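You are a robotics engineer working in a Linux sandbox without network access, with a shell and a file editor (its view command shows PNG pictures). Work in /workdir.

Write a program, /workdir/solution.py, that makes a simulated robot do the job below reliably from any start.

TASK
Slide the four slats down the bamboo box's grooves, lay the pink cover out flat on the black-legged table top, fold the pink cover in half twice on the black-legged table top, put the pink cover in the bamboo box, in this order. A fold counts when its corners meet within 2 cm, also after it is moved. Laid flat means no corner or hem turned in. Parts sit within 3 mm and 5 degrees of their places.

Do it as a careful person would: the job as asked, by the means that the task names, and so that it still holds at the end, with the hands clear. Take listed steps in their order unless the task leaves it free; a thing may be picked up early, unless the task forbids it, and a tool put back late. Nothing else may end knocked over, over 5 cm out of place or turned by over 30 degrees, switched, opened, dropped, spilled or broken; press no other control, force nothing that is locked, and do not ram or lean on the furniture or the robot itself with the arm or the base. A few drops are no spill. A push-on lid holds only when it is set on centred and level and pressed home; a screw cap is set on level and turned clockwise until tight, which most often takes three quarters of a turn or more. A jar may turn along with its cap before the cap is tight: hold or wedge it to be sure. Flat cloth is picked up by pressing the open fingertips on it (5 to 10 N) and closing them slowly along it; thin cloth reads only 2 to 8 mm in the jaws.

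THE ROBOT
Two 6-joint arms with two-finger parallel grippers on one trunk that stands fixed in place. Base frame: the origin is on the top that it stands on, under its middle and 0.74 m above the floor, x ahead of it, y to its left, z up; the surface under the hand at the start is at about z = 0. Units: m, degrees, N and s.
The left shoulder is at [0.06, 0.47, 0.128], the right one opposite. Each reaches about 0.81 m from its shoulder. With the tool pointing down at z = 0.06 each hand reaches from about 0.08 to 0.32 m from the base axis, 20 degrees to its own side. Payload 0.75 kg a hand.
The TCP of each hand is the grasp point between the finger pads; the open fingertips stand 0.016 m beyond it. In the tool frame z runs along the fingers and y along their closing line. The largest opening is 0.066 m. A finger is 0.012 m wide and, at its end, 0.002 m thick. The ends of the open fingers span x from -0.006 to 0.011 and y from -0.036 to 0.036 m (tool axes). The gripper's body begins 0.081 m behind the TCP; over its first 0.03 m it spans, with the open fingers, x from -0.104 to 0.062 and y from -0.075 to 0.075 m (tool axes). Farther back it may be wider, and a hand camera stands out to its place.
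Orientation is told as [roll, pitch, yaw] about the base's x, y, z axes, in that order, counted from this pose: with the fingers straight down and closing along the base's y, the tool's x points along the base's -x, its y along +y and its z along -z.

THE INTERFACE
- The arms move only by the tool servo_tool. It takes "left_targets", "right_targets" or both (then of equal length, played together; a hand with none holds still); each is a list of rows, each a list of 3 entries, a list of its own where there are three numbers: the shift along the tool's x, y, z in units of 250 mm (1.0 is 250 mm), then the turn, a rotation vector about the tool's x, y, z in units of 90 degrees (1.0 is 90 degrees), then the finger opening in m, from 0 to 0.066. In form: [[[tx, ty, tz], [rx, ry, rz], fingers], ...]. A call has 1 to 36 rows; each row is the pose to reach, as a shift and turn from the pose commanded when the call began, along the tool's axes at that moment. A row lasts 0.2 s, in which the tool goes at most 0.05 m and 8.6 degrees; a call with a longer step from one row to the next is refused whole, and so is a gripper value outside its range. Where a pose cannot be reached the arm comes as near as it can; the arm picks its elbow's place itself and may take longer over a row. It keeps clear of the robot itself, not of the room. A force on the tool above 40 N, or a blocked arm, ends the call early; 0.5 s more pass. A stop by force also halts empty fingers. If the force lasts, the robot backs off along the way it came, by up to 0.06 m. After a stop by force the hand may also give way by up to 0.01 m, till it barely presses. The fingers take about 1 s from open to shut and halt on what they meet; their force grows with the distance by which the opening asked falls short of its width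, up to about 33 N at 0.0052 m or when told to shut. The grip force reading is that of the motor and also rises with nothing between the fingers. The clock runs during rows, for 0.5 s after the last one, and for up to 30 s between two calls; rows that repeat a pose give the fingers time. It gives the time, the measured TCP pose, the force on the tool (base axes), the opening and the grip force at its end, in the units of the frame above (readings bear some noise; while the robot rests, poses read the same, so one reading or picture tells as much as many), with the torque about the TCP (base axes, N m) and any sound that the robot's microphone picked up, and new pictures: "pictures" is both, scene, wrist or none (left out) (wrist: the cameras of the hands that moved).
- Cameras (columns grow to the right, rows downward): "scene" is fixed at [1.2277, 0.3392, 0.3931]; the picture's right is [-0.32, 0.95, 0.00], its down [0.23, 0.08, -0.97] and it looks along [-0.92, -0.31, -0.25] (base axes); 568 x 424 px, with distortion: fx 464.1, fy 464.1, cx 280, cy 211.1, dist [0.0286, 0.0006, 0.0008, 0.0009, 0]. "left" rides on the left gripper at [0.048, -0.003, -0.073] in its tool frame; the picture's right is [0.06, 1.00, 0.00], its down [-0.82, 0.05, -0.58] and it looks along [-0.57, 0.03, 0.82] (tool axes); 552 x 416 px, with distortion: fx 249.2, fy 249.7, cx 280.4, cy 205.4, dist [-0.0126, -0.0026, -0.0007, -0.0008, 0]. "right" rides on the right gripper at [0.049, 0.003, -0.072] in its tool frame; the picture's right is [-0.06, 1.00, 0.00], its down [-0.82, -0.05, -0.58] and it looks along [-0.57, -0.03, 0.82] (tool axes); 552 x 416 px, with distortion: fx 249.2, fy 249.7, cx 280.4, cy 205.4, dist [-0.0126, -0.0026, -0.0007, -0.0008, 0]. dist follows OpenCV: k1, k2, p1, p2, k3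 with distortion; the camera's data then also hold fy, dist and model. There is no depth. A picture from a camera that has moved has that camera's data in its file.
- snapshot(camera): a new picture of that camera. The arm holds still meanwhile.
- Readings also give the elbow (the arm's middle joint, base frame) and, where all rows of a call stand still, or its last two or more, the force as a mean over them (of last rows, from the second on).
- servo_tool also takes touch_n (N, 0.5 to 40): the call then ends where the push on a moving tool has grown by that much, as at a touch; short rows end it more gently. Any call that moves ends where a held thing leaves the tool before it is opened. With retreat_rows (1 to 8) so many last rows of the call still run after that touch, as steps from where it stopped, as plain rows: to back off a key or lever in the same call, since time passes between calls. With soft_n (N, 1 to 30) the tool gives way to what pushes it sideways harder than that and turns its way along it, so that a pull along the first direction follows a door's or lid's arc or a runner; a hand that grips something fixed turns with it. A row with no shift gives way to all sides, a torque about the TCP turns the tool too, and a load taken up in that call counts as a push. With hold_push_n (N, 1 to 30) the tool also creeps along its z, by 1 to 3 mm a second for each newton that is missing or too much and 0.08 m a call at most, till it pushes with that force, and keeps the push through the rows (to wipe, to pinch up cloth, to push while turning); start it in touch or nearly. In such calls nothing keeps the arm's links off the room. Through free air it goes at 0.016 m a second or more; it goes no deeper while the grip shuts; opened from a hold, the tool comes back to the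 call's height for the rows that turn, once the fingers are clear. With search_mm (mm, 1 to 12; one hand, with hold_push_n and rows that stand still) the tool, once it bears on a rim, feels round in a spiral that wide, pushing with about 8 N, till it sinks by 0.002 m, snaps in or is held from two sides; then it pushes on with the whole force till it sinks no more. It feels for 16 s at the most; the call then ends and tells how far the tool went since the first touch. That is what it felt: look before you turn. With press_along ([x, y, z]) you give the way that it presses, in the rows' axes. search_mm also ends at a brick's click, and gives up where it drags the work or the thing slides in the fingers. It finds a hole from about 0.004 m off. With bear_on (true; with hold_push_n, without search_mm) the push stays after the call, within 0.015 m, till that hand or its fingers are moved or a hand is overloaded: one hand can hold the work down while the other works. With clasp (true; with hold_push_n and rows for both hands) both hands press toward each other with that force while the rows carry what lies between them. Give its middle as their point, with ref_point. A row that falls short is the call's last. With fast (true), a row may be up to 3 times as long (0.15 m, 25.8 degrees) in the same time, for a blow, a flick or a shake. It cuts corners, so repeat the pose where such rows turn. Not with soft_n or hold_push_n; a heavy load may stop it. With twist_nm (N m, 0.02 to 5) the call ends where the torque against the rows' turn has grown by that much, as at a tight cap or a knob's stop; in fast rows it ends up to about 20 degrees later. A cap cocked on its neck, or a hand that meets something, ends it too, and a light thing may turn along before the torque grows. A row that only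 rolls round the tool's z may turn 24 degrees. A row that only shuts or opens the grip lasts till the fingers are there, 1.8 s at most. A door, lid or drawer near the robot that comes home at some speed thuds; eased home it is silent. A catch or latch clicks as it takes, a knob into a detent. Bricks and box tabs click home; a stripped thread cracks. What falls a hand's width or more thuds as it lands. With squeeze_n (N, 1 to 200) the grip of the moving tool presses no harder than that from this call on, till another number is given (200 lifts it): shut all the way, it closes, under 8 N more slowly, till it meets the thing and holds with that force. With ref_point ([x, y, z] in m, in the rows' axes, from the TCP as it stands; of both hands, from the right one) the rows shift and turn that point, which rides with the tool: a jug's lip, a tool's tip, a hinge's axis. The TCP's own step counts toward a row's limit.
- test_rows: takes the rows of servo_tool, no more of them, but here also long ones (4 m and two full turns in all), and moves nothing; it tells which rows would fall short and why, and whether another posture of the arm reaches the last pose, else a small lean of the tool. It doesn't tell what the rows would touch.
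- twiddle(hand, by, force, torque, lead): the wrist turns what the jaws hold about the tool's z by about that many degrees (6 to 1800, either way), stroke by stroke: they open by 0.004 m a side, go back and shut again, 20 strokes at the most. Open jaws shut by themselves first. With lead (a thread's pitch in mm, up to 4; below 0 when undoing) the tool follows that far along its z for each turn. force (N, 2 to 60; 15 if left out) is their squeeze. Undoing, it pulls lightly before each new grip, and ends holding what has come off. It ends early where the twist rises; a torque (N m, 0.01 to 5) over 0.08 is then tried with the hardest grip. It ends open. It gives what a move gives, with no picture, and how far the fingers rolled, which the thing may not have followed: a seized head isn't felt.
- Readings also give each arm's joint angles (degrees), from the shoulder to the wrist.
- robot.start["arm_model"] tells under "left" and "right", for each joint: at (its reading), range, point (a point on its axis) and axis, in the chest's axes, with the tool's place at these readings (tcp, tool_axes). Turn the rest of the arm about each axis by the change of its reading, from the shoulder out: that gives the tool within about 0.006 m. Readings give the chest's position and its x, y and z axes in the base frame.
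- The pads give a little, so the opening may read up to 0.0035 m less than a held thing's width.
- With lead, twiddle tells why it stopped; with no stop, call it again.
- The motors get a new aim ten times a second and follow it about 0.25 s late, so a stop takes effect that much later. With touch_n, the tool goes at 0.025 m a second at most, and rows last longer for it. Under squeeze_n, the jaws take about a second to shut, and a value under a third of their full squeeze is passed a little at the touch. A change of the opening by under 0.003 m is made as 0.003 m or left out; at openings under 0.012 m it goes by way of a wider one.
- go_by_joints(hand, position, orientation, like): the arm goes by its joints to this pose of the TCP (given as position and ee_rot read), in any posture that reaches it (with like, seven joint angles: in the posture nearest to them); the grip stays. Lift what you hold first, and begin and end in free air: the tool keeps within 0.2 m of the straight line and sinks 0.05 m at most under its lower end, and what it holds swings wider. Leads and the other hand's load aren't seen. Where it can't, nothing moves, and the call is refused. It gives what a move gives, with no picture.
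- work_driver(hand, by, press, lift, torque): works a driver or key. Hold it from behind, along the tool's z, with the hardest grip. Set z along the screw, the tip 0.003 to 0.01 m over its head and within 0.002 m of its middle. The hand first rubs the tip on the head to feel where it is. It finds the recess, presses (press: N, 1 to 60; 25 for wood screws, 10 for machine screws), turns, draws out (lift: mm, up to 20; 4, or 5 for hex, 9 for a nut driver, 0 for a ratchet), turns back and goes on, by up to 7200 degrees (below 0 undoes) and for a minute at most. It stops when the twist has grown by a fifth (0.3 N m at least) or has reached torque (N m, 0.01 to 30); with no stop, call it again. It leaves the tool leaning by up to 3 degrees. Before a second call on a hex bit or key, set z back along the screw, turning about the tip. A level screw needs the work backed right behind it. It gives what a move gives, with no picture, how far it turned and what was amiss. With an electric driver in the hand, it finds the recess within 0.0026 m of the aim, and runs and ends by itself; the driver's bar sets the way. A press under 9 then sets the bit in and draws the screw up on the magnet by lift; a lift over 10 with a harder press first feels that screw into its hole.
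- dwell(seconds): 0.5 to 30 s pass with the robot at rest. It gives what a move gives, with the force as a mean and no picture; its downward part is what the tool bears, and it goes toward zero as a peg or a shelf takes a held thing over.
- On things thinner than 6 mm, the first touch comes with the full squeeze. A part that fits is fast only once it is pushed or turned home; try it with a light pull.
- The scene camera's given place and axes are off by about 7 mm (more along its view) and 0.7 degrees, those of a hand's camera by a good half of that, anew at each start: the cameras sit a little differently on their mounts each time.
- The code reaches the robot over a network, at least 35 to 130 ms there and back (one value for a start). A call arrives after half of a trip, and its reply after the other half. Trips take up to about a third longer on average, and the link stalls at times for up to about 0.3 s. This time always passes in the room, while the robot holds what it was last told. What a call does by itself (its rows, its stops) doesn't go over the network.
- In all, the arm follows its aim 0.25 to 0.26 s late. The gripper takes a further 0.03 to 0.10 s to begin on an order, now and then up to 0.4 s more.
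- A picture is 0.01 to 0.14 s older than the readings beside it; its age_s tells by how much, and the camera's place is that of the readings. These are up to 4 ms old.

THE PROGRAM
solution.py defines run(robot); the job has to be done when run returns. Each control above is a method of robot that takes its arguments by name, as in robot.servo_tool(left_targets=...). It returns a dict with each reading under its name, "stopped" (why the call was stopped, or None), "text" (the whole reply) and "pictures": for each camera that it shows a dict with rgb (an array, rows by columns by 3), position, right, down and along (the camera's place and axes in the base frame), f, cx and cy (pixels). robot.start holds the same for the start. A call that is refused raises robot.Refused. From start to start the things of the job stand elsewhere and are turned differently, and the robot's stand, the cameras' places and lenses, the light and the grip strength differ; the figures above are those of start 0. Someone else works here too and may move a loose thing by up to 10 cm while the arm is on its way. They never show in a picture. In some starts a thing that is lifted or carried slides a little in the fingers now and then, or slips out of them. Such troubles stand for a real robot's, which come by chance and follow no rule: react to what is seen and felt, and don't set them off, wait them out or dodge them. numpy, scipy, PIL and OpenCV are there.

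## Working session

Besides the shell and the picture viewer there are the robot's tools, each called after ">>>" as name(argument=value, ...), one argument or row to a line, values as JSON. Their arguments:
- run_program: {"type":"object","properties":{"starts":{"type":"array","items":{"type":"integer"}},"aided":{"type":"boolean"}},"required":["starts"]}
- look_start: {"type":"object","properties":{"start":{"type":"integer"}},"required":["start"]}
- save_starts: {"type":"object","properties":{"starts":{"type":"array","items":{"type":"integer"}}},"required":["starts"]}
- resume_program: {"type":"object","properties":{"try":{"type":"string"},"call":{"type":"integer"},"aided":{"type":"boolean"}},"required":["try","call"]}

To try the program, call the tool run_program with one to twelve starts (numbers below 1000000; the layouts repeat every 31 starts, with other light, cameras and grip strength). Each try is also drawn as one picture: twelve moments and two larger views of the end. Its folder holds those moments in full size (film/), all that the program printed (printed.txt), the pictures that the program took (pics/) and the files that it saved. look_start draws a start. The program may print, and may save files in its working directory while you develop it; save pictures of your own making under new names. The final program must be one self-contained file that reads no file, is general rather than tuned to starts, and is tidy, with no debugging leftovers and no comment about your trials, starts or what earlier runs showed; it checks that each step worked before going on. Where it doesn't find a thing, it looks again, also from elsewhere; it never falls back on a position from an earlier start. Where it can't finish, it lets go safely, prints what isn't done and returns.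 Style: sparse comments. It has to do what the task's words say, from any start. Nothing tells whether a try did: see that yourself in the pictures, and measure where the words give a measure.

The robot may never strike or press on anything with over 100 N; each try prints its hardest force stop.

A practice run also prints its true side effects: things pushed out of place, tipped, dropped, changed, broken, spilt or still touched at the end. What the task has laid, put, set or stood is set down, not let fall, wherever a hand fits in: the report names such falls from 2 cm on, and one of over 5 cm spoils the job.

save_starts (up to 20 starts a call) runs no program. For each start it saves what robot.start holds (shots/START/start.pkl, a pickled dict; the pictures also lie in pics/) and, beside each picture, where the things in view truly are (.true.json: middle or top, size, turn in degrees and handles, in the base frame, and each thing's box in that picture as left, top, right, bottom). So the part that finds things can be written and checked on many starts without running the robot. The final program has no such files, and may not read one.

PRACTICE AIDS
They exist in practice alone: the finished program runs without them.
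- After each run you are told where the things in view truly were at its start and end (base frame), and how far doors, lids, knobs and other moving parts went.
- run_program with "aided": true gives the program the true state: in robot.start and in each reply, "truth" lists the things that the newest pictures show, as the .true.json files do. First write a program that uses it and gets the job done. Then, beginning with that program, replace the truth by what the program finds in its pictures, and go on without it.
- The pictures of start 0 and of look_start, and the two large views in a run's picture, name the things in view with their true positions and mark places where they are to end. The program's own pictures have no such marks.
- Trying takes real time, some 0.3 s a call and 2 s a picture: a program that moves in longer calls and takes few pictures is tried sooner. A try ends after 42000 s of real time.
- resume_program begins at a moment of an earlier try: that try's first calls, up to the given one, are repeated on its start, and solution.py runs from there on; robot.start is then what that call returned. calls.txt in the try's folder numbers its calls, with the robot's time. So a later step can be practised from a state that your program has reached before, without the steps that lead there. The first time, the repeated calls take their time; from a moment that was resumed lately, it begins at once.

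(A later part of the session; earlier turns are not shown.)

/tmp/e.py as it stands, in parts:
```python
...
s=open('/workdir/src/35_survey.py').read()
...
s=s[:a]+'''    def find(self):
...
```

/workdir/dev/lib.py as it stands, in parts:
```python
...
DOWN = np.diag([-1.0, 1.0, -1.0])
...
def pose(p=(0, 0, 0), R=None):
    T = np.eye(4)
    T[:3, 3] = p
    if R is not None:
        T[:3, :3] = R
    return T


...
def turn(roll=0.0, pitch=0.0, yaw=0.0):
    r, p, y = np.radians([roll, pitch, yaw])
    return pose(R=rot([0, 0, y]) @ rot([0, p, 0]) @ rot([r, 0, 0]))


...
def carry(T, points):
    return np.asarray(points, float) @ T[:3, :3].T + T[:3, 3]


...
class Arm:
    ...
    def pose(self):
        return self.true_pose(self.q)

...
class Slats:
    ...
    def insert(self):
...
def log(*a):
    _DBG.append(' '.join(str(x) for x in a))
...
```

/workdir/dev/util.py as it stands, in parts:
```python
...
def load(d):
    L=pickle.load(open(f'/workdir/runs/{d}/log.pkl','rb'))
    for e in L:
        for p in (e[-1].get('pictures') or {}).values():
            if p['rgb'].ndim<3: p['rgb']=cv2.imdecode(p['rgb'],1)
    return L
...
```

```bash
cd /workdir; python3 dev/fs.py 054; grep -h "STOP" runs/054*/dbg.txt | grep -v "out of reach" | cut -c1-200 | sort | uniq -c | sort -rn | head -20
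```

```text
054_4 1 L | 1: L-1,4 R-2,8 ~-2,5 -3,6 ~1.6 ~9.4 | 2: -4,-2 -13,-6 0,-5 [14] ~-11,8 1,-2 ~13.0
054_4 SLIP 0 LffLLL | 1: L6,1 R-5,9 ~3,1 4,4 ~5.3 ~10.6 | 2: 0,0 -3,-5 7,-7 [10] ~-1,8 6,-7 ~11.3
054_4 SLIP SLIP 1 fLLLLLffffLLL | 1: L3,3 R-2,9 ~1,2 0,7 ~3.0 ~9.7 | 2: -3,0 -10,6 7,5 [17] ~-6,4 10,-1 ~17.4
054_4 0 LLfLLL | 1: L5,5 R-13,10 ~6,7 -4,9 ~8.4 ~17.2 | 2: -5,3 -8,1 2,8 [12] ~-2,4 8,4 ~12.3 
054_5 STOP 0 L | 1: L-1,3 R-6,10 ~-1,4 -2,8 ~1.4 ~12.4 | 2: -2,-2 -15,1 -2,5 [15] ~2,6 2,4 ~15.0
054_5 SLIP STOP STOP SLIP 1 ffLLL | 1: L6,5 R-3,13 ~8,6 3,6 ~10.5 ~12.8 | 2: -4,6 -14,3 -4,2 [14] ~-8,5 4,-10 ~13.8
054_5 STOP 0 LLLL | 1: L2,3 R-6,11 ~4,3 -4,9 ~0.3 ~14.0 | 2: -1,0 -8,-4 3,5 [14] ~0,9 6,4 ~14.4
054_5 SLIP SLIP 1 L | 1: L1,-5 R-1,10 ~0,-1 -3,4 ~2.7 ~6.8 | 2: 5,-1 -14,-1 2,-3 [19] ~-10,5 2,-4 ~18.9 
054_6 0 L | 1: L-1,0 R1,6 ~-1,2 2,3 ~2.0 ~4.6 | 2: 0,-2 -2,-1 10,-3 [12] ~-2,6 7,-1 ~12.5
054_6 SLIP STOP SLIP SLIP SLIP 1 fLLLL | 1: L0,-4 R1,9 ~6,0 3,6 ~1.6 ~7.2 | 2: 4,0 -8,2 3,-3 [12] ~-8,6 1,-4 ~12.6
054_6 SLIP SLIP 0 fffLL | 1: L0,2 R-4,7 ~0,3 5,6 ~2.3 ~9.2 | 2: -2,-2 -9,-3 1,-8 [11] ~1,8 5,-6 ~12.9
054_6 1 LLLL | 1: L0,0 R1,10 ~1,3 6,9 ~1.2 ~8.4 | 2: 0,-1 -17,2 -1,-3 [17] ~-4,7 2,-3 ~15.6 
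054_7 1 L | 1: L4,7 R2,15 ~5,6 4,10 ~9.6 ~12.7 | 2: -6,5 -8,2 -5,0 [8] ~-5,6 -2,-9 ~5.8
054_7 STOP SLIP 0 fffffffffLL | 1: L9,5 R-1,13 ~12,6 6,6 ~13.6 ~11.1 | 2: -2,10 -1,-2 6,-7 [19] ~1,7 9,-14 ~10.1
054_7 1 LL | 1: L4,0 R-4,12 ~5,2 -4,10 ~3.7 ~15.6 | 2: -1,1 -11,-2 -2,6 [12] ~-5,6 -1,-1 ~11.8
054_7 SLIP 0 fLLL | 1: L10,-2 R1,13 ~12,-1 7,9 ~9.5 ~10.6 | 2: 2,10 -2,2 8,-1 [13] ~3,7 6,-11 ~7.5 
054_8 1 LL | 1: L7,-2 R-1,12 ~9,-1 3,9 ~7.5 ~10.7 | 2: 3,7 -1,-1 4,-3 [10] ~-3,5 1,-7 ~6.8
054_8 SLIP SLIP SLIP 0 LfLLL | 1: L18,6 R0,17 ~19,5 6,9 ~20.5 ~12.8 | 2: -6,18 -4,-2 2,-1 [21] ~7,8 9,-17 ~6.4
054_8 SLIP SLIP 1 L | 1: L3,-1 R3,10 ~6,1 2,10 ~4.4 ~9.0 | 2: 1,4 -10,7 2,3 [13] ~-3,10 2,0 ~14.0
054_8 SLIP SLIP STOP SLIP 0 fLLL | 1: L2,4 R-4,12 ~5,3 4,7 ~1.2 ~15.4 | 2: -3,2 -7,-1 2,-3 [9] ~7,10 7,-6 ~8.6 
054_9 1 L | 1: L0,5 R0,8 ~0,4 -4,4 ~1.6 ~8.1 | 2: -4,-1 -18,-1 -3,-3 [18] ~-2,8 2,-1 ~16.8
054_9 STOP SLIP SLIP 0 fLLLL | 1: L-1,1 R-4,13 ~6,3 4,7 ~3.2 ~17.6 | 2: 0,-1 -14,0 2,-4 [16] ~2,6 8,-2 ~17.2
054_9 1 LLL | 1: L7,2 R-3,14 ~7,3 5,5 ~8.0 ~15.2 | 2: -1,7 -10,-1 1,-1 [12] ~-4,7 2,-5 ~11.2
054_9 SLIP 0 LL | 1: L2,3 R-3,8 ~3,3 0,7 ~0.9 ~11.3 | 2: -3,-1 -9,-3 6,-1 [15] ~4,9 7,-1 ~14.7 
054_10 1 LL | 1: L3,2 R-8,8 ~1,4 0,4 ~3.0 ~12.1 | 2: -2,-3 -16,0 0,-2 [16] ~-3,4 2,0 ~19.1
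054_10 SLIP SLIP 0 ffLL | 1: L7,-1 R-4,9 ~10,-2 0,7 ~6.3 ~8.8 | 2: 4,6 1,0 21,8 [22] ~9,8 22,-2 ~23.9
054_10 1 LLL | 1: L-1,2 R-3,13 ~-1,2 0,9 ~3.0 ~15.4 | 2: -2,-3 -14,-6 -1,-7 [15] ~-3,10 0,-2 ~14.9
054_10 SLIP STOP STOP 0 LLLL | 1: L7,5 R0,13 ~7,6 4,11 ~8.5 ~11.0 | 2: -5,4 -9,-1 2,-4 [11] ~-1,6 9,-6 ~13.0 
054_11 0 L | 1: L8,6 R-27,20 ~5,10 -18,16 ~10.4 ~35.3
054_11 0 L | 1: L5,1 R1,14 ~5,2 5,8 ~4.2 ~13.2 | 2: -2,2 -8,1 5,-2 [13] ~-4,7 5,-8 ~12.3
054_11 1 LLLLL | 1: L10,6 R-8,16 ~9,6 -3,9 ~13.1 ~19.7 | 2: -5,8 -10,-5 -4,-3 [14] ~-2,8 -1,-9 ~9.3
054_11 SLIP 0 fLLL | 1: L4,2 R-1,12 ~3,2 0,8 ~4.6 ~10.9 | 2: 0,-1 -6,-6 6,-10 [13] ~7,9 3,-10 ~13.7
054_11 1 LL | 1: L7,5 R-5,16 ~6,10 -1,11 ~13.4 ~16.8 | 2: -8,1 -11,0 -2,5 [11] ~4,6 9,-2 ~12.5 
1 0 17 med [ 5.   3.  -3.6 12. ] sd [4.8 2.4 5.  3.5]
1 1 16 med [ 3.   2.  -1.8 11. ] sd [3.3 3.4 3.  2.7]
est1 33 med [4.7 2.7 1.7 7.5] sd [4.5 2.8 4.3 2.5]
est2 32 med [-1.7  7.   4.2 -3.3] sd [4.9 1.7 4.3 5. ]
fold2 0 16 med [-2.   1.  -7.5 -1.   4.  -2.5 13. ] sd [2.6 5.4 4.4 2.3 4.8 5.4 3.8]
fold2 1 16 med [ -2.    0.5 -11.   -0.5  -0.5  -2.5  14.1] sd [3.5 3.9 4.1 3.7 3.2 4.1 2.9]
t 32 med [ -1.5   3.  -10.   -1. ] sd [2.9 4.  2.4 3.3]
      3   STOP ['stopped in row 4 (right hand): the held thing left the tool; the commanded pose is now the measured one']
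      2   STOP ['stops so far: 1, the hardest at 40 N', 'stopped in row 9 (left hand): the held thing left the tool; the commanded pose is now the measured one']
      2   STOP ['stopped in row 3 (right hand): the held thing left the tool; the commanded pose is now the measured one']
      2   STOP ['stopped in row 22 (left hand): the held thing left the tool; the commanded pose is now the measured one']
      2   STOP ['stopped in row 2 (left hand): the held thing left the tool; the commanded pose is now the measured one']
      1   STOP ['stops so far: 4, the hardest at 58 N', 'stopped in row 4 (left hand): the held thing left the tool; the commanded pose is now the measured one']
      1   STOP ['stops so far: 4, the hardest at 58 N', 'stopped in row 3 (left hand): the force on the tool passed its limit at 40 N (the readings are from after the stop); the commanded pose is now the meas
      1   STOP ['stops so far: 4, the hardest at 58 N', 'stopped in row 16 (left hand): the held thing left the tool; the commanded pose is now the measured one']
      1   STOP ['stops so far: 4', 'stopped in row 4 (left hand): the arm was blocked (hand on the other arm); the commanded pose is now the measured one']
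      1   STOP ['stops so far: 4', 'stopped in row 15 (left hand): the held thing left the tool; the commanded pose is now the measured one']
      1   STOP ['stops so far: 3, the hardest at 58 N', 'stopped in row 11 (right hand): the force on the tool passed its limit at 42 N (the readings are from after the stop); the commanded pose is now the me
      1   STOP ['stops so far: 3', 'stopped in row 12 (left hand): the arm was blocked (hand on the other arm); the commanded pose is now the measured one']
      1   STOP ['stops so far: 2, the hardest at 58 N', 'stopped in row 23 (right hand): the force on the tool passed its limit at 58 N (the readings are from after the stop); the commanded pose is now the me
      1   STOP ['stops so far: 2', 'stopped in row 3 (right hand): the arm was blocked (hand on the other arm); the commanded pose is now the measured one']
      1   STOP ['stops so far: 1, the hardest at 63 N', 'stopped in row 23 (right hand): the force on the tool passed its limit at 63 N (the readings are from after the stop); the commanded pose is now the me
      1   STOP ['stops so far: 1, the hardest at 63 N', 'stopped in row 14 (right hand): the held thing left the tool; the commanded pose is now the measured one']
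      1   STOP ['stops so far: 1, the hardest at 63 N', 'stopped in row 13 (right hand): the held thing left the tool; the commanded pose is now the measured one']
      1   STOP ['stops so far: 1, the hardest at 40 N', 'stopped in row 5 (right hand): the held thing left the tool; the commanded pose is now the measured one']
      1   STOP ['stops so far: 1, the hardest at 40 N', 'stopped in row 5 (left hand): the force on the tool passed its limit at 40 N (the readings are from after the stop); the commanded pose is now the meas
      1   STOP ['stops so far: 1, the hardest at 40 N', 'stopped in row 3 (left hand): the held thing left the tool; the commanded pose is now the measured one']
```

```bash
cd /workdir; for s in 5 6 7 10 8 9; do echo == $s; grep -n -E "passed its limit|was blocked" runs/054_start$s/dbg.txt | cut -d: -f1 | while read n; do sed -n "1,${n}p" runs/054_start$s/dbg.txt | grep -E "^(HEMS|FETCH|PINCH|LAID|SLIPPED|FLAT)" | tail -2 | cut -c1-170; sed -n "$((n-1)),${n}p" runs/054_start$s/dbg.txt | cut -c1-260; echo; done; done
```

```text
== 5
PINCH [('left', 0.004, 20, 21, [4.4, 2.6, 5.1]), ('right', 0.0042, 20, 19, [5.0, -5.0, 3.1])]
LAID [(0.0038, [-8.9, -10.4, 17.1]), (0.0039, [-6.6, 9.3, -7.0])]
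  move 98.7 3 None ('l', [489.0, 67.0, 48.3], [-1.8, 2.9, 16.3], [-1.3, -0.4, 0.3], 0.0299, [-11.4, 9.7, 1.6]) ('r', [488.1, -226.4, 19.7], [-2.7, 0.5, -12.2], [-1.0, 1.6, -0.7], 0.0299, [-3.1, -0.8, 0.3])
  move 100.2 8 stopped in row 5 (left hand): the force on the tool passed its limit at 40 N (the readings are from after the stop); the commanded pose is now the measured one ('l', [480.7, 79.4, 58.6], [0.0, 0.0, 0.0], [0.0, 0.0, 0.0], 0.0299, [-1.3, 2.0, -1.0

PINCH [('left', 0.004, 20, 21, [4.4, 2.6, 5.1]), ('right', 0.0042, 20, 19, [5.0, -5.0, 3.1])]
LAID [(0.0038, [-8.9, -10.4, 17.1]), (0.0039, [-6.6, 9.3, -7.0])]
  move 100.2 8 stopped in row 5 (left hand): the force on the tool passed its limit at 40 N (the readings are from after the stop); the commanded pose is now the measured one ('l', [480.7, 79.4, 58.6], [0.0, 0.0, 0.0], [0.0, 0.0, 0.0], 0.0299, [-1.3, 2.0, -1.0
  STOP ['stops so far: 1, the hardest at 40 N', 'stopped in row 5 (left hand): the force on the tool passed its limit at 40 N (the readings are from after the stop); the commanded pose is now the measured one']

HEMS [(np.float64(3.91), [[238.5, 14.4, 175], [150.6, -90.5, 83]], np.float64(0.138)), (np.float64(1.8), [[203.5, 17.3, -6], [266.4, -102.0, 84]], np.float64(0.138)), (np
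PINCH [('left', 0.0, 28, 40, [8.0, 3.6, -7.1]), ('right', 0.0036, 28, 7, [-3.2, 4.4, -3.5])]
PINCH [('left', 0.0, 28, 40, [8.0, 3.6, -7.1]), ('right', 0.0036, 28, 7, [-3.2, 4.4, -3.5])]
  move 247.5 23 stopped in row 23 (right hand): the force on the tool passed its limit at 58 N (the readings are from after the stop); the commanded pose is now the measured one ('l', [236.4, 17.7, 29.0], [0.0, 0.0, 0.0], [0.0, 0.0, 0.0], 0.0, [-0.2, -0.5, 3.6

HEMS [(np.float64(3.91), [[238.5, 14.4, 175], [150.6, -90.5, 83]], np.float64(0.138)), (np.float64(1.8), [[203.5, 17.3, -6], [266.4, -102.0, 84]], np.float64(0.138)), (np
PINCH [('left', 0.0, 28, 40, [8.0, 3.6, -7.1]), ('right', 0.0036, 28, 7, [-3.2, 4.4, -3.5])]
  move 247.5 23 stopped in row 23 (right hand): the force on the tool passed its limit at 58 N (the readings are from after the stop); the commanded pose is now the measured one ('l', [236.4, 17.7, 29.0], [0.0, 0.0, 0.0], [0.0, 0.0, 0.0], 0.0, [-0.2, -0.5, 3.6
  STOP ['stops so far: 2, the hardest at 58 N', 'stopped in row 23 (right hand): the force on the tool passed its limit at 58 N (the readings are from after the stop); the commanded pose is now the measured one']

HEMS [(np.float64(6.76), [[486.4, 54.7, 157], [164.8, 88.4, 0]], np.float64(0.173)), (np.float64(5.47), [[478.0, 76.0, -103], [441.1, -125.7, 125]], np.float64(0.146)), (
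PINCH [('left', 0.0069, 10, 9, [-2.6, 0.9, 2.6]), ('right', 0.0042, 10, 22, [1.2, 1.0, 7.5])]
margins [[51, 43], [49, 40]]
  move 425.9 21 stopped in row 11 (right hand): the force on the tool passed its limit at 42 N (the readings are from after the stop); the commanded pose is now the measured one ('l', [243.6, 112.8, 231.7], [0.0, 0.0, 0.0], [0.0, 0.0, 0.0], 0.0036, [-2.3, -8.0

HEMS [(np.float64(6.76), [[486.4, 54.7, 157], [164.8, 88.4, 0]], np.float64(0.173)), (np.float64(5.47), [[478.0, 76.0, -103], [441.1, -125.7, 125]], np.float64(0.146)), (
PINCH [('left', 0.0069, 10, 9, [-2.6, 0.9, 2.6]), ('right', 0.0042, 10, 22, [1.2, 1.0, 7.5])]
  move 425.9 21 stopped in row 11 (right hand): the force on the tool passed its limit at 42 N (the readings are from after the stop); the commanded pose is now the measured one ('l', [243.6, 112.8, 231.7], [0.0, 0.0, 0.0], [0.0, 0.0, 0.0], 0.0036, [-2.3, -8.0
  STOP ['stops so far: 3, the hardest at 58 N', 'stopped in row 11 (right hand): the force on the tool passed its limit at 42 N (the readings are from after the stop); the commanded pose is now the measured one']

PINCH [('left', 0.0069, 10, 9, [-2.6, 0.9, 2.6]), ('right', 0.0042, 10, 22, [1.2, 1.0, 7.5])]
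SLIPPED stopped in row 11 (right hand): the force on the tool passed its limit at 42 N (the readings are from after the stop); the commanded pose is now the measured one 
  STOP ['stops so far: 3, the hardest at 58 N', 'stopped in row 11 (right hand): the force on the tool passed its limit at 42 N (the readings are from after the stop); the commanded pose is now the measured one']
SLIPPED stopped in row 11 (right hand): the force on the tool passed its limit at 42 N (the readings are from after the stop); the commanded pose is now the measured one [0.0036, 0.0035]

PINCH [('left', 0.0064, 15, 39, [-4.9, -3.7, -10.1]), ('right', 0.0047, 15, 38, [-7.7, 7.6, -11.6])]
LAID [(0.0055, [-0.8, -8.9, 31.6]), (0.0046, [-1.1, 2.0, -7.8])]
LAID [(0.0055, [-0.8, -8.9, 31.6]), (0.0046, [-1.1, 2.0, -7.8])]
  move 781.9 3 stopped in row 3 (left hand): the force on the tool passed its limit at 40 N (the readings are from after the stop); the commanded pose is now the measured one ('l', [490.0, 73.3, 50.8], [0.0, 0.0, 0.0], [0.0, 0.0, 0.0], 0.0302, [4.6, -3.4, -0.3

PINCH [('left', 0.0064, 15, 39, [-4.9, -3.7, -10.1]), ('right', 0.0047, 15, 38, [-7.7, 7.6, -11.6])]
LAID [(0.0055, [-0.8, -8.9, 31.6]), (0.0046, [-1.1, 2.0, -7.8])]
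  move 781.9 3 stopped in row 3 (left hand): the force on the tool passed its limit at 40 N (the readings are from after the stop); the commanded pose is now the measured one ('l', [490.0, 73.3, 50.8], [0.0, 0.0, 0.0], [0.0, 0.0, 0.0], 0.0302, [4.6, -3.4, -0.3
  STOP ['stops so far: 4, the hardest at 58 N', 'stopped in row 3 (left hand): the force on the tool passed its limit at 40 N (the readings are from after the stop); the commanded pose is now the measured one']

== 6
HEMS [(np.float64(3.85), [[241.3, 15.6, 176], [153.9, -85.2, 86]], np.float64(0.138)), (np.float64(-1.13), [[275.5, 24.5, -90], [267.4, -99.9, 86]], np.float64(0.062))]
PINCH [('left', 0.0042, 29, 41, [6.7, 3.3, -5.8]), ('right', 0.0032, 29, 8, [-4.6, 4.0, -3.5])]
margins [[52, 41], [47, 35]]
  move 236.9 24 stopped in row 16 (right hand): the force on the tool passed its limit at 40 N (the readings are from after the stop); the commanded pose is now the measured one ('l', [148.2, 48.0, 224.0], [0.0, 0.0, 0.0], [0.0, 0.0, 0.0], 0.0, [0.0, 2.3, -0.6

HEMS [(np.float64(3.85), [[241.3, 15.6, 176], [153.9, -85.2, 86]], np.float64(0.138)), (np.float64(-1.13), [[275.5, 24.5, -90], [267.4, -99.9, 86]], np.float64(0.062))]
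PINCH [('left', 0.0042, 29, 41, [6.7, 3.3, -5.8]), ('right', 0.0032, 29, 8, [-4.6, 4.0, -3.5])]
  move 236.9 24 stopped in row 16 (right hand): the force on the tool passed its limit at 40 N (the readings are from after the stop); the commanded pose is now the measured one ('l', [148.2, 48.0, 224.0], [0.0, 0.0, 0.0], [0.0, 0.0, 0.0], 0.0, [0.0, 2.3, -0.6
  STOP ['stops so far: 1, the hardest at 40 N', 'stopped in row 16 (right hand): the force on the tool passed its limit at 40 N (the readings are from after the stop); the commanded pose is now the measured one']

PINCH [('left', 0.0042, 29, 41, [6.7, 3.3, -5.8]), ('right', 0.0032, 29, 8, [-4.6, 4.0, -3.5])]
SLIPPED stopped in row 16 (right hand): the force on the tool passed its limit at 40 N (the readings are from after the stop); the commanded pose is now the measured one 
  STOP ['stops so far: 1, the hardest at 40 N', 'stopped in row 16 (right hand): the force on the tool passed its limit at 40 N (the readings are from after the stop); the commanded pose is now the measured one']
SLIPPED stopped in row 16 (right hand): the force on the tool passed its limit at 40 N (the readings are from after the stop); the commanded pose is now the measured one [0.0, 0.0026]

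== 7
HEMS [(np.float64(3.79), [[241.0, 14.1, 176], [153.3, -88.0, 85]], np.float64(0.138)), (np.float64(-1.29), [[274.3, 17.8, -90], [264.7, -104.0, 86]], np.float64(0.061))]
PINCH [('left', 0.0, 29, 40, [2.8, 4.2, -8.0]), ('right', 0.0041, 29, 8, [-4.1, 2.0, -3.7])]
PINCH [('left', 0.0, 29, 40, [2.8, 4.2, -8.0]), ('right', 0.0041, 29, 8, [-4.1, 2.0, -3.7])]
  move 204.8 23 stopped in row 23 (right hand): the force on the tool passed its limit at 63 N (the readings are from after the stop); the commanded pose is now the measured one ('l', [234.5, 17.2, 28.4], [0.0, 0.0, 0.0], [0.0, 0.0, 0.0], 0.0, [-0.2, 0.2, 2.3]

HEMS [(np.float64(3.79), [[241.0, 14.1, 176], [153.3, -88.0, 85]], np.float64(0.138)), (np.float64(-1.29), [[274.3, 17.8, -90], [264.7, -104.0, 86]], np.float64(0.061))]
PINCH [('left', 0.0, 29, 40, [2.8, 4.2, -8.0]), ('right', 0.0041, 29, 8, [-4.1, 2.0, -3.7])]
  move 204.8 23 stopped in row 23 (right hand): the force on the tool passed its limit at 63 N (the readings are from after the stop); the commanded pose is now the measured one ('l', [234.5, 17.2, 28.4], [0.0, 0.0, 0.0], [0.0, 0.0, 0.0], 0.0, [-0.2, 0.2, 2.3]
  STOP ['stops so far: 1, the hardest at 63 N', 'stopped in row 23 (right hand): the force on the tool passed its limit at 63 N (the readings are from after the stop); the commanded pose is now the measured one']

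== 10
FLAT [131.0, 330.5, 56.3, 353.3] 0.29 [19.0] [15.9] 130 64 [0.9]
HEMS [(np.float64(-1.82), [[226.0, -35.8, 20], [429.0, -52.2, 144]], 0.118), (np.float64(-1.83), [[429.0, -52.2, 144], [226.0, -35.8, 20]], 0.118)]
HEMS [(np.float64(-1.82), [[226.0, -35.8, 20], [429.0, -52.2, 144]], 0.118), (np.float64(-1.83), [[429.0, -52.2, 144], [226.0, -35.8, 20]], 0.118)]
  move 428.0 19 stopped in row 19 (right hand): the arm was blocked (hand on the other arm); the commanded pose is now the measured one ('l', [251.1, 1.2, 65.9], [0.0, 0.0, 0.0], [0.0, 0.0, 0.0], 0.0298, [0.1, 0.1, -2.3]) ('r', [455.4, -68.5, 77.7], [0.0, 0.0,

FLAT [131.0, 330.5, 56.3, 353.3] 0.29 [19.0] [15.9] 130 64 [0.9]
HEMS [(np.float64(-1.82), [[226.0, -35.8, 20], [429.0, -52.2, 144]], 0.118), (np.float64(-1.83), [[429.0, -52.2, 144], [226.0, -35.8, 20]], 0.118)]
  move 428.0 19 stopped in row 19 (right hand): the arm was blocked (hand on the other arm); the commanded pose is now the measured one ('l', [251.1, 1.2, 65.9], [0.0, 0.0, 0.0], [0.0, 0.0, 0.0], 0.0298, [0.1, 0.1, -2.3]) ('r', [455.4, -68.5, 77.7], [0.0, 0.0,
  STOP ['stops so far: 1', 'stopped in row 19 (right hand): the arm was blocked (hand on the other arm); the commanded pose is now the measured one']

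FLAT [131.0, 330.5, 56.3, 353.3] 0.29 [19.0] [15.9] 130 64 [0.9]
HEMS [(np.float64(-1.82), [[226.0, -35.8, 20], [429.0, -52.2, 144]], 0.118), (np.float64(-1.83), [[429.0, -52.2, 144], [226.0, -35.8, 20]], 0.118)]
  STOP ['stops so far: 1', 'stopped in row 19 (right hand): the arm was blocked (hand on the other arm); the commanded pose is now the measured one']
  move 429.4 3 stopped in row 3 (right hand): the arm was blocked (hand on the other arm); the commanded pose is now the measured one ('l', [249.8, -4.9, 57.0], [0.0, 0.0, 0.0], [0.0, 0.0, 0.0], 0.0298, [-0.3, -0.2, 0.8]) ('r', [461.8, -62.2, 66.0], [0.0, 0.0,

FLAT [131.0, 330.5, 56.3, 353.3] 0.29 [19.0] [15.9] 130 64 [0.9]
HEMS [(np.float64(-1.82), [[226.0, -35.8, 20], [429.0, -52.2, 144]], 0.118), (np.float64(-1.83), [[429.0, -52.2, 144], [226.0, -35.8, 20]], 0.118)]
  move 429.4 3 stopped in row 3 (right hand): the arm was blocked (hand on the other arm); the commanded pose is now the measured one ('l', [249.8, -4.9, 57.0], [0.0, 0.0, 0.0], [0.0, 0.0, 0.0], 0.0298, [-0.3, -0.2, 0.8]) ('r', [461.8, -62.2, 66.0], [0.0, 0.0,
  STOP ['stops so far: 2', 'stopped in row 3 (right hand): the arm was blocked (hand on the other arm); the commanded pose is now the measured one']

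FLAT [131.0, 330.5, 56.3, 353.3] 0.29 [19.0] [15.9] 130 64 [0.9]
HEMS [(np.float64(-1.82), [[226.0, -35.8, 20], [429.0, -52.2, 144]], 0.118), (np.float64(-1.83), [[429.0, -52.2, 144], [226.0, -35.8, 20]], 0.118)]
  STOP ['stops so far: 2', 'stopped in row 3 (right hand): the arm was blocked (hand on the other arm); the commanded pose is now the measured one']
  move 432.6 12 stopped in row 12 (left hand): the arm was blocked (hand on the other arm); the commanded pose is now the measured one ('l', [244.9, -4.6, 31.7], [0.0, 0.0, 0.0], [0.0, 0.0, 0.0], 0.0298, [-1.4, 0.9, -0.2]) ('r', [458.5, -64.4, 38.6], [0.0, 0.0

FLAT [131.0, 330.5, 56.3, 353.3] 0.29 [19.0] [15.9] 130 64 [0.9]
HEMS [(np.float64(-1.82), [[226.0, -35.8, 20], [429.0, -52.2, 144]], 0.118), (np.float64(-1.83), [[429.0, -52.2, 144], [226.0, -35.8, 20]], 0.118)]
  move 432.6 12 stopped in row 12 (left hand): the arm was blocked (hand on the other arm); the commanded pose is now the measured one ('l', [244.9, -4.6, 31.7], [0.0, 0.0, 0.0], [0.0, 0.0, 0.0], 0.0298, [-1.4, 0.9, -0.2]) ('r', [458.5, -64.4, 38.6], [0.0, 0.0
  STOP ['stops so far: 3', 'stopped in row 12 (left hand): the arm was blocked (hand on the other arm); the commanded pose is now the measured one']

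HEMS [(np.float64(-1.82), [[226.0, -35.8, 20], [429.0, -52.2, 144]], 0.118), (np.float64(-1.83), [[429.0, -52.2, 144], [226.0, -35.8, 20]], 0.118)]
PINCH [('left', 0.0035, 11, 27, [18.4, 17.4, -10.5]), ('right', 0.0, 11, 16, [30.3, -24.6, -9.8])]
PINCH [('left', 0.0035, 11, 27, [18.4, 17.4, -10.5]), ('right', 0.0, 11, 16, [30.3, -24.6, -9.8])]
  move 444.4 4 stopped in row 4 (left hand): the arm was blocked (hand on the other arm); the commanded pose is now the measured one ('l', [247.1, -17.5, 25.1], [0.0, 0.0, 0.0], [0.0, 0.0, 0.0], 0.0035, [0.4, -0.8, 6.6]) ('r', [454.9, -80.7, 26.7], [0.0, 0.0, 

HEMS [(np.float64(-1.82), [[226.0, -35.8, 20], [429.0, -52.2, 144]], 0.118), (np.float64(-1.83), [[429.0, -52.2, 144], [226.0, -35.8, 20]], 0.118)]
PINCH [('left', 0.0035, 11, 27, [18.4, 17.4, -10.5]), ('right', 0.0, 11, 16, [30.3, -24.6, -9.8])]
  move 444.4 4 stopped in row 4 (left hand): the arm was blocked (hand on the other arm); the commanded pose is now the measured one ('l', [247.1, -17.5, 25.1], [0.0, 0.0, 0.0], [0.0, 0.0, 0.0], 0.0035, [0.4, -0.8, 6.6]) ('r', [454.9, -80.7, 26.7], [0.0, 0.0, 
  STOP ['stops so far: 4', 'stopped in row 4 (left hand): the arm was blocked (hand on the other arm); the commanded pose is now the measured one']

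HEMS [(np.float64(4.89), [[53.7, -124.4, -66], [111.7, -247.2, 114]], np.float64(0.068)), (np.float64(3.76), [[126.8, -49.3, -39], [163.1, -209.0, 77]], np.float64(0.138)
PINCH [('left', 0.0, 29, 29, [11.7, -26.3, -11.9]), ('right', 0.0, 29, 9, [-10.4, 5.9, -7.4])]
  STOP ["left hand out of reach, approached as far as the arm can: row 2 (row 2: the arm would meet the robot's body; short by 0.009 m and 0.0 degrees)", 'the left forearm leant on something, up to 6 N', 'hardest press of base, trunk or arm so far: 33 N', 'sto
  move 882.7 18 stopped in row 3 (left hand): the force on the tool passed its limit at 42 N (the readings are from after the stop) (hand on the robot's body); the commanded pose is now the measured one ('l', [56.7, -107.0, 47.0], [0.0, 0.0, 0.0], [0.0, 0.0, 0

HEMS [(np.float64(4.89), [[53.7, -124.4, -66], [111.7, -247.2, 114]], np.float64(0.068)), (np.float64(3.76), [[126.8, -49.3, -39], [163.1, -209.0, 77]], np.float64(0.138)
PINCH [('left', 0.0, 29, 29, [11.7, -26.3, -11.9]), ('right', 0.0, 29, 9, [-10.4, 5.9, -7.4])]
  move 882.7 18 stopped in row 3 (left hand): the force on the tool passed its limit at 42 N (the readings are from after the stop) (hand on the robot's body); the commanded pose is now the measured one ('l', [56.7, -107.0, 47.0], [0.0, 0.0, 0.0], [0.0, 0.0, 0
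  STOP ['hardest press of base, trunk or arm so far: 33 N', 'stops so far: 5, the hardest at 42 N', "stopped in row 3 (left hand): the force on the tool passed its limit at 42 N (the readings are from after the stop) (hand on the robot's body); the commanded p

HEMS [(np.float64(4.89), [[53.7, -124.4, -66], [111.7, -247.2, 114]], np.float64(0.068)), (np.float64(3.76), [[126.8, -49.3, -39], [163.1, -209.0, 77]], np.float64(0.138)
PINCH [('left', 0.0, 29, 29, [11.7, -26.3, -11.9]), ('right', 0.0, 29, 9, [-10.4, 5.9, -7.4])]
  snap 433 right
  move 891.6 17 stopped in row 2 (left hand): the force on the tool passed its limit at 50 N (the readings are from after the stop) (hand on the robot's body); the commanded pose is now the measured one ('l', [60.2, -98.0, 56.7], [0.0, 0.0, 0.0], [0.0, 0.0, 0.

HEMS [(np.float64(4.89), [[53.7, -124.4, -66], [111.7, -247.2, 114]], np.float64(0.068)), (np.float64(3.76), [[126.8, -49.3, -39], [163.1, -209.0, 77]], np.float64(0.138)
PINCH [('left', 0.0, 29, 29, [11.7, -26.3, -11.9]), ('right', 0.0, 29, 9, [-10.4, 5.9, -7.4])]
  move 891.6 17 stopped in row 2 (left hand): the force on the tool passed its limit at 50 N (the readings are from after the stop) (hand on the robot's body); the commanded pose is now the measured one ('l', [60.2, -98.0, 56.7], [0.0, 0.0, 0.0], [0.0, 0.0, 0.
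  STOP ['hardest press of base, trunk or arm so far: 33 N', 'stops so far: 6, the hardest at 50 N', "stopped in row 2 (left hand): the force on the tool passed its limit at 50 N (the readings are from after the stop) (hand on the robot's body); the commanded p

== 8
HEMS [(np.float64(7.02), [[136.3, 17.5, -80], [99.3, -205.8, 100]], np.float64(0.158)), (np.float64(3.98), [[177.8, 6.9, 16], [99.3, -205.8, 100]], np.float64(0.138)), (n
PINCH [('left', 0.0041, 15, 36, [6.3, -2.8, -9.1]), ('right', 0.0062, 15, 24, [5.0, 7.1, -10.9])]
margins [[38, 44], [41, 47]]
  move 1020.9 7 stopped in row 3 (left hand): the force on the tool passed its limit at 40 N (the readings are from after the stop); the commanded pose is now the measured one ('l', [92.8, 101.8, 357.7], [0.0, 0.0, 0.0], [0.0, 0.0, 0.0], 0.0039, [-0.2, -9.1, -

HEMS [(np.float64(7.02), [[136.3, 17.5, -80], [99.3, -205.8, 100]], np.float64(0.158)), (np.float64(3.98), [[177.8, 6.9, 16], [99.3, -205.8, 100]], np.float64(0.138)), (n
PINCH [('left', 0.0041, 15, 36, [6.3, -2.8, -9.1]), ('right', 0.0062, 15, 24, [5.0, 7.1, -10.9])]
  move 1020.9 7 stopped in row 3 (left hand): the force on the tool passed its limit at 40 N (the readings are from after the stop); the commanded pose is now the measured one ('l', [92.8, 101.8, 357.7], [0.0, 0.0, 0.0], [0.0, 0.0, 0.0], 0.0039, [-0.2, -9.1, -
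  STOP ['stops so far: 1, the hardest at 40 N', 'stopped in row 3 (left hand): the force on the tool passed its limit at 40 N (the readings are from after the stop); the commanded pose is now the measured one']

PINCH [('left', 0.0041, 15, 36, [6.3, -2.8, -9.1]), ('right', 0.0062, 15, 24, [5.0, 7.1, -10.9])]
SLIPPED stopped in row 3 (left hand): the force on the tool passed its limit at 40 N (the readings are from after the stop); the commanded pose is now the measured one [0
  STOP ['stops so far: 1, the hardest at 40 N', 'stopped in row 3 (left hand): the force on the tool passed its limit at 40 N (the readings are from after the stop); the commanded pose is now the measured one']
SLIPPED stopped in row 3 (left hand): the force on the tool passed its limit at 40 N (the readings are from after the stop); the commanded pose is now the measured one [0.0039, 0.0043]

== 9
HEMS [(np.float64(4.72), [[163.5, 27.6, -110], [150.0, -91.5, 86]], np.float64(0.06)), (np.float64(3.96), [[233.9, 20.5, -180], [150.0, -91.5, 86]], np.float64(0.138)), (
PINCH [('left', 0.0, 30, 22, [-6.9, -4.5, -4.5]), ('right', 0.0027, 30, 7, [-4.7, 4.3, -4.6])]
PINCH [('left', 0.0, 30, 22, [-6.9, -4.5, -4.5]), ('right', 0.0027, 30, 7, [-4.7, 4.3, -4.6])]
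  move 222.5 23 stopped in row 22 (right hand): the force on the tool passed its limit at 40 N (the readings are from after the stop); the commanded pose is now the measured one ('l', [159.7, 31.3, 30.0], [0.0, 0.0, 0.0], [0.0, 0.0, 0.0], 0.0, [0.5, 0.5, 3.9])

HEMS [(np.float64(4.72), [[163.5, 27.6, -110], [150.0, -91.5, 86]], np.float64(0.06)), (np.float64(3.96), [[233.9, 20.5, -180], [150.0, -91.5, 86]], np.float64(0.138)), (
PINCH [('left', 0.0, 30, 22, [-6.9, -4.5, -4.5]), ('right', 0.0027, 30, 7, [-4.7, 4.3, -4.6])]
  move 222.5 23 stopped in row 22 (right hand): the force on the tool passed its limit at 40 N (the readings are from after the stop); the commanded pose is now the measured one ('l', [159.7, 31.3, 30.0], [0.0, 0.0, 0.0], [0.0, 0.0, 0.0], 0.0, [0.5, 0.5, 3.9])
  STOP ['stops so far: 1, the hardest at 40 N', 'stopped in row 22 (right hand): the force on the tool passed its limit at 40 N (the readings are from after the stop); the commanded pose is now the measured one']
```

```bash
cd /workdir; cat > dev/bi.py <<'E'
import glob,re,ast,sys,numpy as np
R=[]
for d in sorted(x for p in sys.argv[1].split(',') for x in glob.glob(f'runs/{p}*')):
    cur=None; last=''; n=0
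    for l in open(d+'/dbg.txt'):
        if l.startswith('HEMS'): cur=dict(d=d[5:],ev='',n=n,f=False); n+=1; R.append(cur)
        if l.startswith('FETCH') and cur: cur['f']=True
        if l.startswith('SEEN'): cur=None
        if cur is None: continue
        if l.startswith('  move'): last=l
        if l.startswith('PINCH'):
            cur['p']=[ast.literal_eval(m) for m in re.findall(r"\('[lr]', (\[.*?\])",last)]; cur['w']=[x[1:3] for x in ast.literal_eval(l[6:])]
        if l.startswith('LAID'): cur['ev']+='L'
        if l.startswith('SLIPPED'): cur['ev']+='S'
        if l.startswith('  STOP'):
            for k,c in (('other arm','O'),("robot's body",'B'),('leant','l'),('passed its limit','F')):
                if k in l: cur['ev']+=c
if __name__=='__main__':
    from collections import Counter
    print('fetch',Counter(r['ev'] for r in R if r['f']))
    T=[r for r in R if not r['f'] and len(r.get('p',[]))==2]
    for r in T:
        a,b=np.array(r['p']); s=(a-b)[:2]; r['len']=np.linalg.norm(s); r['uy']=s[1]/r['len']; r['x']=min(a[0],b[0])
    print('first',[(int(r['len']),round(r['uy'],2),int(r['x'])) for r in T if r['n']==0][::4])
    for k,edges in (('uy',(-1,0,.2,.4,.6,.8,1.01)),('len',(0,150,200,250,400)),('x',(0,80,100,120,140,170,600))):
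        for lo,hi in zip(edges,edges[1:]): print(k,lo,hi,dict(Counter(''.join(sorted(set(r['ev']))) for r in T if lo<=r[k]<hi)))
    for r in T:
        if set(r['ev'])&set('OBl'): print(r['d'],r['ev'],r['p'],r['w'])
E
python3 dev/bi.py 048,051,052,053,054
```

```text
fetch Counter({'': 142, 'S': 11})
first [(192, np.float64(0.89), 363), (191, np.float64(0.9), 364), (194, np.float64(0.89), 363), (191, np.float64(0.89), 357), (191, np.float64(0.91), 367), (194, np.float64(0.89), 369), (194, np.float64(0.91), 364), (192, np.float64(0.9), 362), (187, np.float64(0.88), 366)]
uy -1 0 {'': 8, 'S': 2, 'L': 9}
uy 0 0.2 {'': 19, 'L': 21, 'S': 8, 'OS': 1}
uy 0.2 0.4 {'L': 13, 'S': 2, '': 7, 'O': 1}
uy 0.4 0.6 {'': 2, 'L': 7, 'S': 6}
uy 0.6 0.8 {'L': 17, 'S': 10, '': 20, 'O': 1, 'F': 2, 'FS': 1}
uy 0.8 1.01 {'L': 169, 'S': 26, 'F': 3, '': 52, 'B': 1, 'BFl': 1, 'FL': 2, 'FS': 2}
len 0 150 {'S': 17, 'L': 48, '': 35, 'B': 1, 'O': 1, 'BFl': 1, 'F': 3, 'FS': 1}
len 150 200 {'L': 52, 'F': 2, '': 18, 'S': 6, 'FL': 2, 'FS': 1}
len 200 250 {'': 33, 'S': 20, 'L': 32, 'OS': 1, 'O': 1, 'FS': 1}
len 250 400 {'L': 104, '': 22, 'S': 11}
x 0 80 {'': 3, 'B': 1, 'S': 1, 'BFl': 1, 'L': 2}
x 80 100 {'FS': 1}
x 100 120 {'S': 1, '': 7, 'L': 1}
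x 120 140 {'': 4, 'S': 1, 'L': 4}
x 140 170 {'L': 45, '': 28, 'S': 14, 'O': 1, 'F': 3, 'FS': 1}
x 170 600 {'L': 184, '': 66, 'S': 37, 'F': 2, 'OS': 1, 'O': 1, 'FL': 2, 'FS': 1}
051_start24 BBBBB [[84.3, 232.3, 19.1], [75.3, 93.9, 42.6]] [(0.0, 28), (0.0046, 28)]
051_start24 OOS [[426.4, -64.8, 25.4], [200.1, -94.8, 21.4]] [(0.008, 31), (0.0046, 7)]
053_start29 O [[160.5, -6.3, 29.8], [245.8, -94.5, 26.9]] [(0.0101, 30), (0.0, 30)]
054_start10 OOOO [[247.2, -17.5, 25.2], [456.6, -74.7, 25.8]] [(0.0035, 11), (0.0, 11)]
054_start10 BBBBlBFBBBBFB [[62.1, -143.4, 22.0], [104.7, -248.5, 26.5]] [(0.0, 29), (0.0, 29)]
```

View /workdir/start0/pics/000_scene.png

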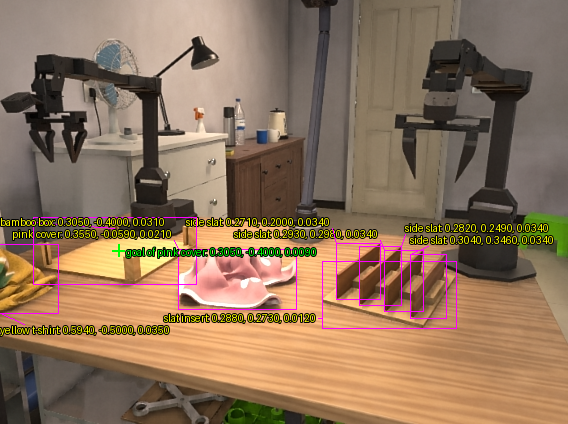

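```bash
cd /workdir; cat > dev/hull.py <<'E'
import glob,pickle,sys,numpy as np
sys.path.insert(0,'dev'); from lib import *
from scipy.spatial.distance import cdist
H=np.array([(x,y,z) for x in np.arange(-0.1,0.07,0.02) for y in np.arange(-0.07,0.08,0.02) for z in (-0.085,-0.11,-0.135) if min(abs(x),abs(y))<0.035])
out=[]
for d in sorted(x for p in sys.argv[1].split(',') for x in glob.glob(f'runs/{p}*')):
    for i,(k,kw,r) in enumerate(pickle.load(open(d+'/log.pkl','rb'))):
        if k!='servo_tool': continue
        P=[carry(pose(r[n+'_position'], turn(*r[n+'_ee_rot'])[:3,:3]@DOWN),H) for n in('left','right')]
        t=r['text']; f='O' if 'other arm' in t else 'B' if "robot's body" in t else '-'
        out.append((f,cdist(*P).min(),min(np.linalg.norm(p[:,:2],axis=1).min() for p in P),min(np.linalg.norm(p[:,:2]-[0.06,y],axis=1).min() for p in P for y in(.47,-.47)),d[5:],i))
for o in out:
    if o[0]!='-': print(o[0],np.round(np.array(o[1:4])*1e3),*o[4:])
A=np.array([o[1:4] for o in out if o[0]=='-'])*1e3
for c in range(3): print(np.sort(A[:,c])[[0,1,2,3,5,10,20,50,100,200,400]].round())
E
python3 dev/hull.py 051,053,054 2>&1 | tail -40
```

```text
B [ 52.   0. 118.] 051_start24 399
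B [ 50.   1. 118.] 051_start24 400
B [ 50.   1. 119.] 051_start24 401
B [ 43.  11. 129.] 051_start24 403
B [ 47.  10. 126.] 051_start24 405
O [ 10. 148. 324.] 051_start24 659
O [  9. 161. 316.] 051_start24 662
B [214. 294.  88.] 051_start27 131
B [230. 297.  94.] 051_start28 123
O [  8.  84. 325.] 053_start29 210
O [ 15. 203. 437.] 054_start10 212
O [ 14. 201. 439.] 054_start10 213
O [ 12. 197. 438.] 054_start10 214
O [  8. 200. 436.] 054_start10 216
B [ 54.  13. 109.] 054_start10 419
B [ 55.  13. 108.] 054_start10 420
B [ 56.  13. 108.] 054_start10 421
B [ 63.  12. 110.] 054_start10 425
B [ 71.   5. 115.] 054_start10 426
B [ 71.   3. 114.] 054_start10 428
B [164.   3. 101.] 054_start10 430
B [174.   3. 106.] 054_start10 431
B [169.   3. 110.] 054_start10 434
B [169.   3. 110.] 054_start10 436
[ 1.  2.  3.  3.  3.  4.  4.  7.  9. 13. 28.]
[ 3.  3.  3.  8. 10. 29. 36. 42. 50. 63. 74.]
[ 49.  49.  50.  50.  50.  52.  55.  63.  90.  98. 120.]
```

```bash
cd /workdir; grep -n -B5 -A6 "hardest at 63 N', 'stopped in row 23" runs/054_start7/dbg.txt | cut -c1-420 | sed -e 's/stopped in row.*measured one//' | head -9; grep -n "move 204.8" runs/054_start7/dbg.txt | cut -c200-; python3 - <<'E'
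import pickle
L=pickle.load(open('runs/054_start7/log.pkl','rb'))
for i,(k,kw,r) in enumerate(L):
    if k=='servo_tool' and r['time']==204.8: print(i,{a:b for a,b in kw.items() if 'targets' not in a}); print(r['text'][:1500])
E
```

```text
196-  move 188.2 2 None ('l', [234.4, 29.6, 47.9], [0.0, 0.1, -0.0], [0.1, -0.0, 0.1], 0.03, [0.2, 0.5, -0.7])
197-  move 189.6 4 None ('l', [232.9, 30.7, 32.5], [-1.5, 1.1, -2.5], [0.2, -0.2, 0.5], 0.0301, [0.2, -0.4, 3.3]) ('r', [136.6, -95.9, 33.3], [-1.0, -1.4, -1.7], [-0.3, 0.2, 0.3], 0.0298, [-0.5, 0.4, 4.3])
198-  move 199.6 23 None ('l', [236.0, 18.9, 25.9], [0.0, 0.0, 0.0], [0.0, 0.0, 0.0], 0.0, [-0.9, 4.0, 8.2]) ('r', [148.5, -93.8, 30.2], [0.0, 0.0, 0.0], [0.0, 0.0, 0.0], 0.0041, [-2.4, -2.0, 8.5])
199-PINCH [('left', 0.0, 29, 40, [2.8, 4.2, -8.0]), ('right', 0.0041, 29, 8, [-4.1, 2.0, -3.7])]
200-  move 204.8 23  ('l', [234.5, 17.2, 28.4], [0.0, 0.0, 0.0], [0.0, 0.0, 0.0], 0.0, [-0.2, 0.2, 2.3]) ('r', [158.2, -97.1, 35.9], [0.0, 0.0, 0.0], [0.0, 0.0, 0.0], 0.0038, [-3.0, -13.3, 32.2])
201:  STOP ['stops so far: 1, the hardest at 63 N', '']
202-  move 206.8 3 None ('l', [234.6, 16.9, 28.8], [0.1, -0.3, 0.4], [-0.1, 0.0, -0.1], 0.0293, [-0.7, 2.1, 3.4]) ('r', [158.0, -95.8, 33.4], [-0.1, 1.3, -2.5], [0.7, -0.9, -1.1], 0.0294, [0.9, -1.8, 4.1])
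203-  move 209.4 9 None ('l', [233.3, 17.2, 95.0], [-1.2, 0.1, -3.4], [0.2, -0.1, 0.0], 0.03, [-1.1, 5.3, -1.3]) ('r', [155.4, -93.9, 100.3], [-2.7, 3.3, -5.6], [1.2, -1.0, -1.4], 0.0304, [-0.7, 0.3, -4.0])
204-  move 214.8 24 None ('l', [309.5, 204.5, 369.4], [-0.5, -0.8, -0.6], [0.2, 0.4, -0.1], 0.0659, [-2.9, 2.4, -4.0]) ('r', [306.5, -280.4, 371.8], [-3.5, 14.3, 1.8], [0.2, 2.4, -1.0], 0.0659, [-2.3, -1.0, -3.0])
2, 28.4], [0.0, 0.0, 0.0], [0.0, 0.0, 0.0], 0.0, [-0.2, 0.2, 2.3]) ('r', [158.2, -97.1, 35.9], [0.0, 0.0, 0.0], [0.0, 0.0, 0.0], 0.0038, [-3.0, -13.3, 32.2])
115 {}
time: 204.8
left_position: [0.234, 0.0198, 0.026]
left_ee_rot: [2.1, 26.9, 179.5]
left_wrist_force: [-0.2, 0.2, 2.3]
left_torque: [0.0, -0.06, 0.03]
left_gripper_width: 0.0
left_grip_force: 5.7
left_joint angles: [79.3, 28.6, 0.0, 93.5, -32.3, 54.7, -83.5]
left_elbow: [0.0959, 0.2781, 0.3629]
right_position: [0.165, -0.0984, 0.035]
right_ee_rot: [57.3, 36.6, -32.1]
right_wrist_force: [-3.0, -13.3, 32.2]
right_torque: [-5.11, -1.25, -1.09]
right_gripper_width: 0.0038
right_grip_force: 18.4
right_joint angles: [70.2, 12.1, 0.0, 151.2, 169.4, 47.8, -45.2]
right_elbow: [0.1011, -0.3559, 0.4091]
left joints allow a turn about the tool's z of: [90.0, -250.0]
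right joints allow a turn about the tool's z of: [220.0, -130.0]
chest position: [-0.0, -0.0002, 0.128]
chest axes: [[1.0, 0.0, 0.0003], [0.0, 1.0, -0.0003], [-0.0003, 0.0003, 1.0]]
stops so far: 1, the hardest at 63 N
stopped in row 23 (right hand): the force on the tool passed its limit at 63 N (the readings are from after the stop); the commanded pose is now the measured one
```

```bash
cd /workdir; grep -E "^(FETCH|PINCH|SLIPPED|LAID|FLAT|VARIANT)" runs/054_start7/dbg.txt | sed -n '9,52p' | cut -c1-110 | grep -v "^FLAT"; ls runs/054_start7/d_*top_flat* | head -30 | xargs -n1 basename | tr '\n' ' '; cat dev/tops.sh
```

```text
PINCH [('left', 0.0, 29, 40, [2.8, 4.2, -8.0]), ('right', 0.0041, 29, 8, [-4.1, 2.0, -3.7])]
FETCH right 29 [224.9, -83.6, 32.0] 30
PINCH [('right', 0.0078, 0, 49, [5.5, -5.9, -18.8])]
FETCH right 31 [426.4, -129.1, 32.0] 12
PINCH [('right', 0.0041, 0, 35, [2.5, -4.4, -24.7])]
PINCH [('left', 0.0057, 0, 27, [-3.5, 1.4, -16.6]), ('right', 0.0, 0, 31, [-1.0, 7.2, -6.1])]
PINCH [('left', 0.0013, 38, 6, [12.5, -12.1, -11.0]), ('right', 0.0, 5, 32, [-6.3, -0.2, -19.9])]
FETCH right 43 [412.2, -69.0, 32.0] 165
PINCH [('right', 0.0088, 0, 22, [-0.5, 3.2, -27.2])]
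FETCH right 35 [459.1, -99.6, 32.0] 177
PINCH [('right', 0.0088, 0, 25, [1.5, -5.6, -25.9])]
FETCH right 34 [259.6, -59.9, 32.0] 75
PINCH [('right', 0.0041, 0, 43, [-9.8, 0.7, -19.6])]
FETCH right 40 [459.8, -87.8, 32.0] 93
PINCH [('right', 0.0, 0, 16, [5.3, 1.6, -24.3])]
FETCH right 41 [313.6, -62.0, 32.0] 13
PINCH [('right', 0.0063, 0, 35, [-3.6, 6.2, -23.1])]
FETCH right 30 [242.3, -94.4, 32.0] 145
PINCH [('right', 0.0087, 0, 49, [-6.3, -5.0, -21.0])]
PINCH [('left', 0.0055, 22, 34, [-6.0, -14.3, -12.7]), ('right', 0.0, 22, 24, [-3.1, 6.5, -13.9])]
FETCH right 31 [300.5, -68.4, 32.0] 54
PINCH [('right', 0.0056, 0, 40, [-4.6, 4.4, -26.4])]
SLIPPED stopped in row 13 (right hand): the held thing left the tool; the commanded pose is now the measured o
PINCH [('left', 0.0039, 32, 7, [14.5, -2.6, -12.5]), ('right', 0.0071, 0, 47, [-3.1, 2.3, -13.2])]
LAID [(0.0041, [-5.3, -4.2, -11.0]), (0.0064, [-0.4, -0.5, -3.2])]
PINCH [('left', 0.0049, 0, 27, [-0.8, 2.6, 0.1]), ('right', 0.0046, 0, 25, [-3.7, 1.6, 0.8])]
LAID [(0.005, [-10.3, -4.6, -10.3]), (0.0036, [-1.7, 0.2, -4.3])]
PINCH [('left', 0.0041, 0, 20, [2.0, 1.4, 0.7]), ('right', 0.0073, 0, 27, [4.1, 3.1, 0.8])]
d_043_top_flat0.png d_057_top_flat1.png d_109_top_flat1.png d_121_top_flat1.png d_137_top_flat1.png d_150_top_flat1.png d_162_top_flat1.png d_176_top_flat1.png d_193_top_flat1.png d_210_top_flat1.png d_226_top_flat1.png d_239_top_flat1.png d_253_top_flat1.png d_267_top_flat1.png d_278_top_flat1.png d_290_top_flat1.png d_305_top_flat2.png d_321_top_flat3.png d_373_top_flat3.png d_388_top_flat4.png d_404_top_flat5.png d_456_top_flat5.png d_467_top_flat5.png d_481_top_flat6.png d_493_top_flat6.png d_507_top_flat6.png d_523_top_flat7.png d_535_top_flat7.png d_551_top_flat8.png d_566_top_flat9.png #!/bin/bash
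# tops.sh COLS SCALE RUNGLOB patterns...
cd /workdir; c=$1; s=$2; g=$3; shift; shift; shift
python3 - $c $s $(for r in runs/$g; do for p in "$@"; do ls $r/d_*$p*.png 2>/dev/null; done | sort -u; done) <<'P'
import sys; sys.path.insert(0,'dev'); from mont import mont
fs=sys.argv[3:]; mont(fs,'/tmp/a.png',int(sys.argv[1]),float(sys.argv[2]),[f.split('start')[1].split('/')[0]+' '+f.split('/d_')[1][4:-4].replace('top_','') for f in fs])
P
```

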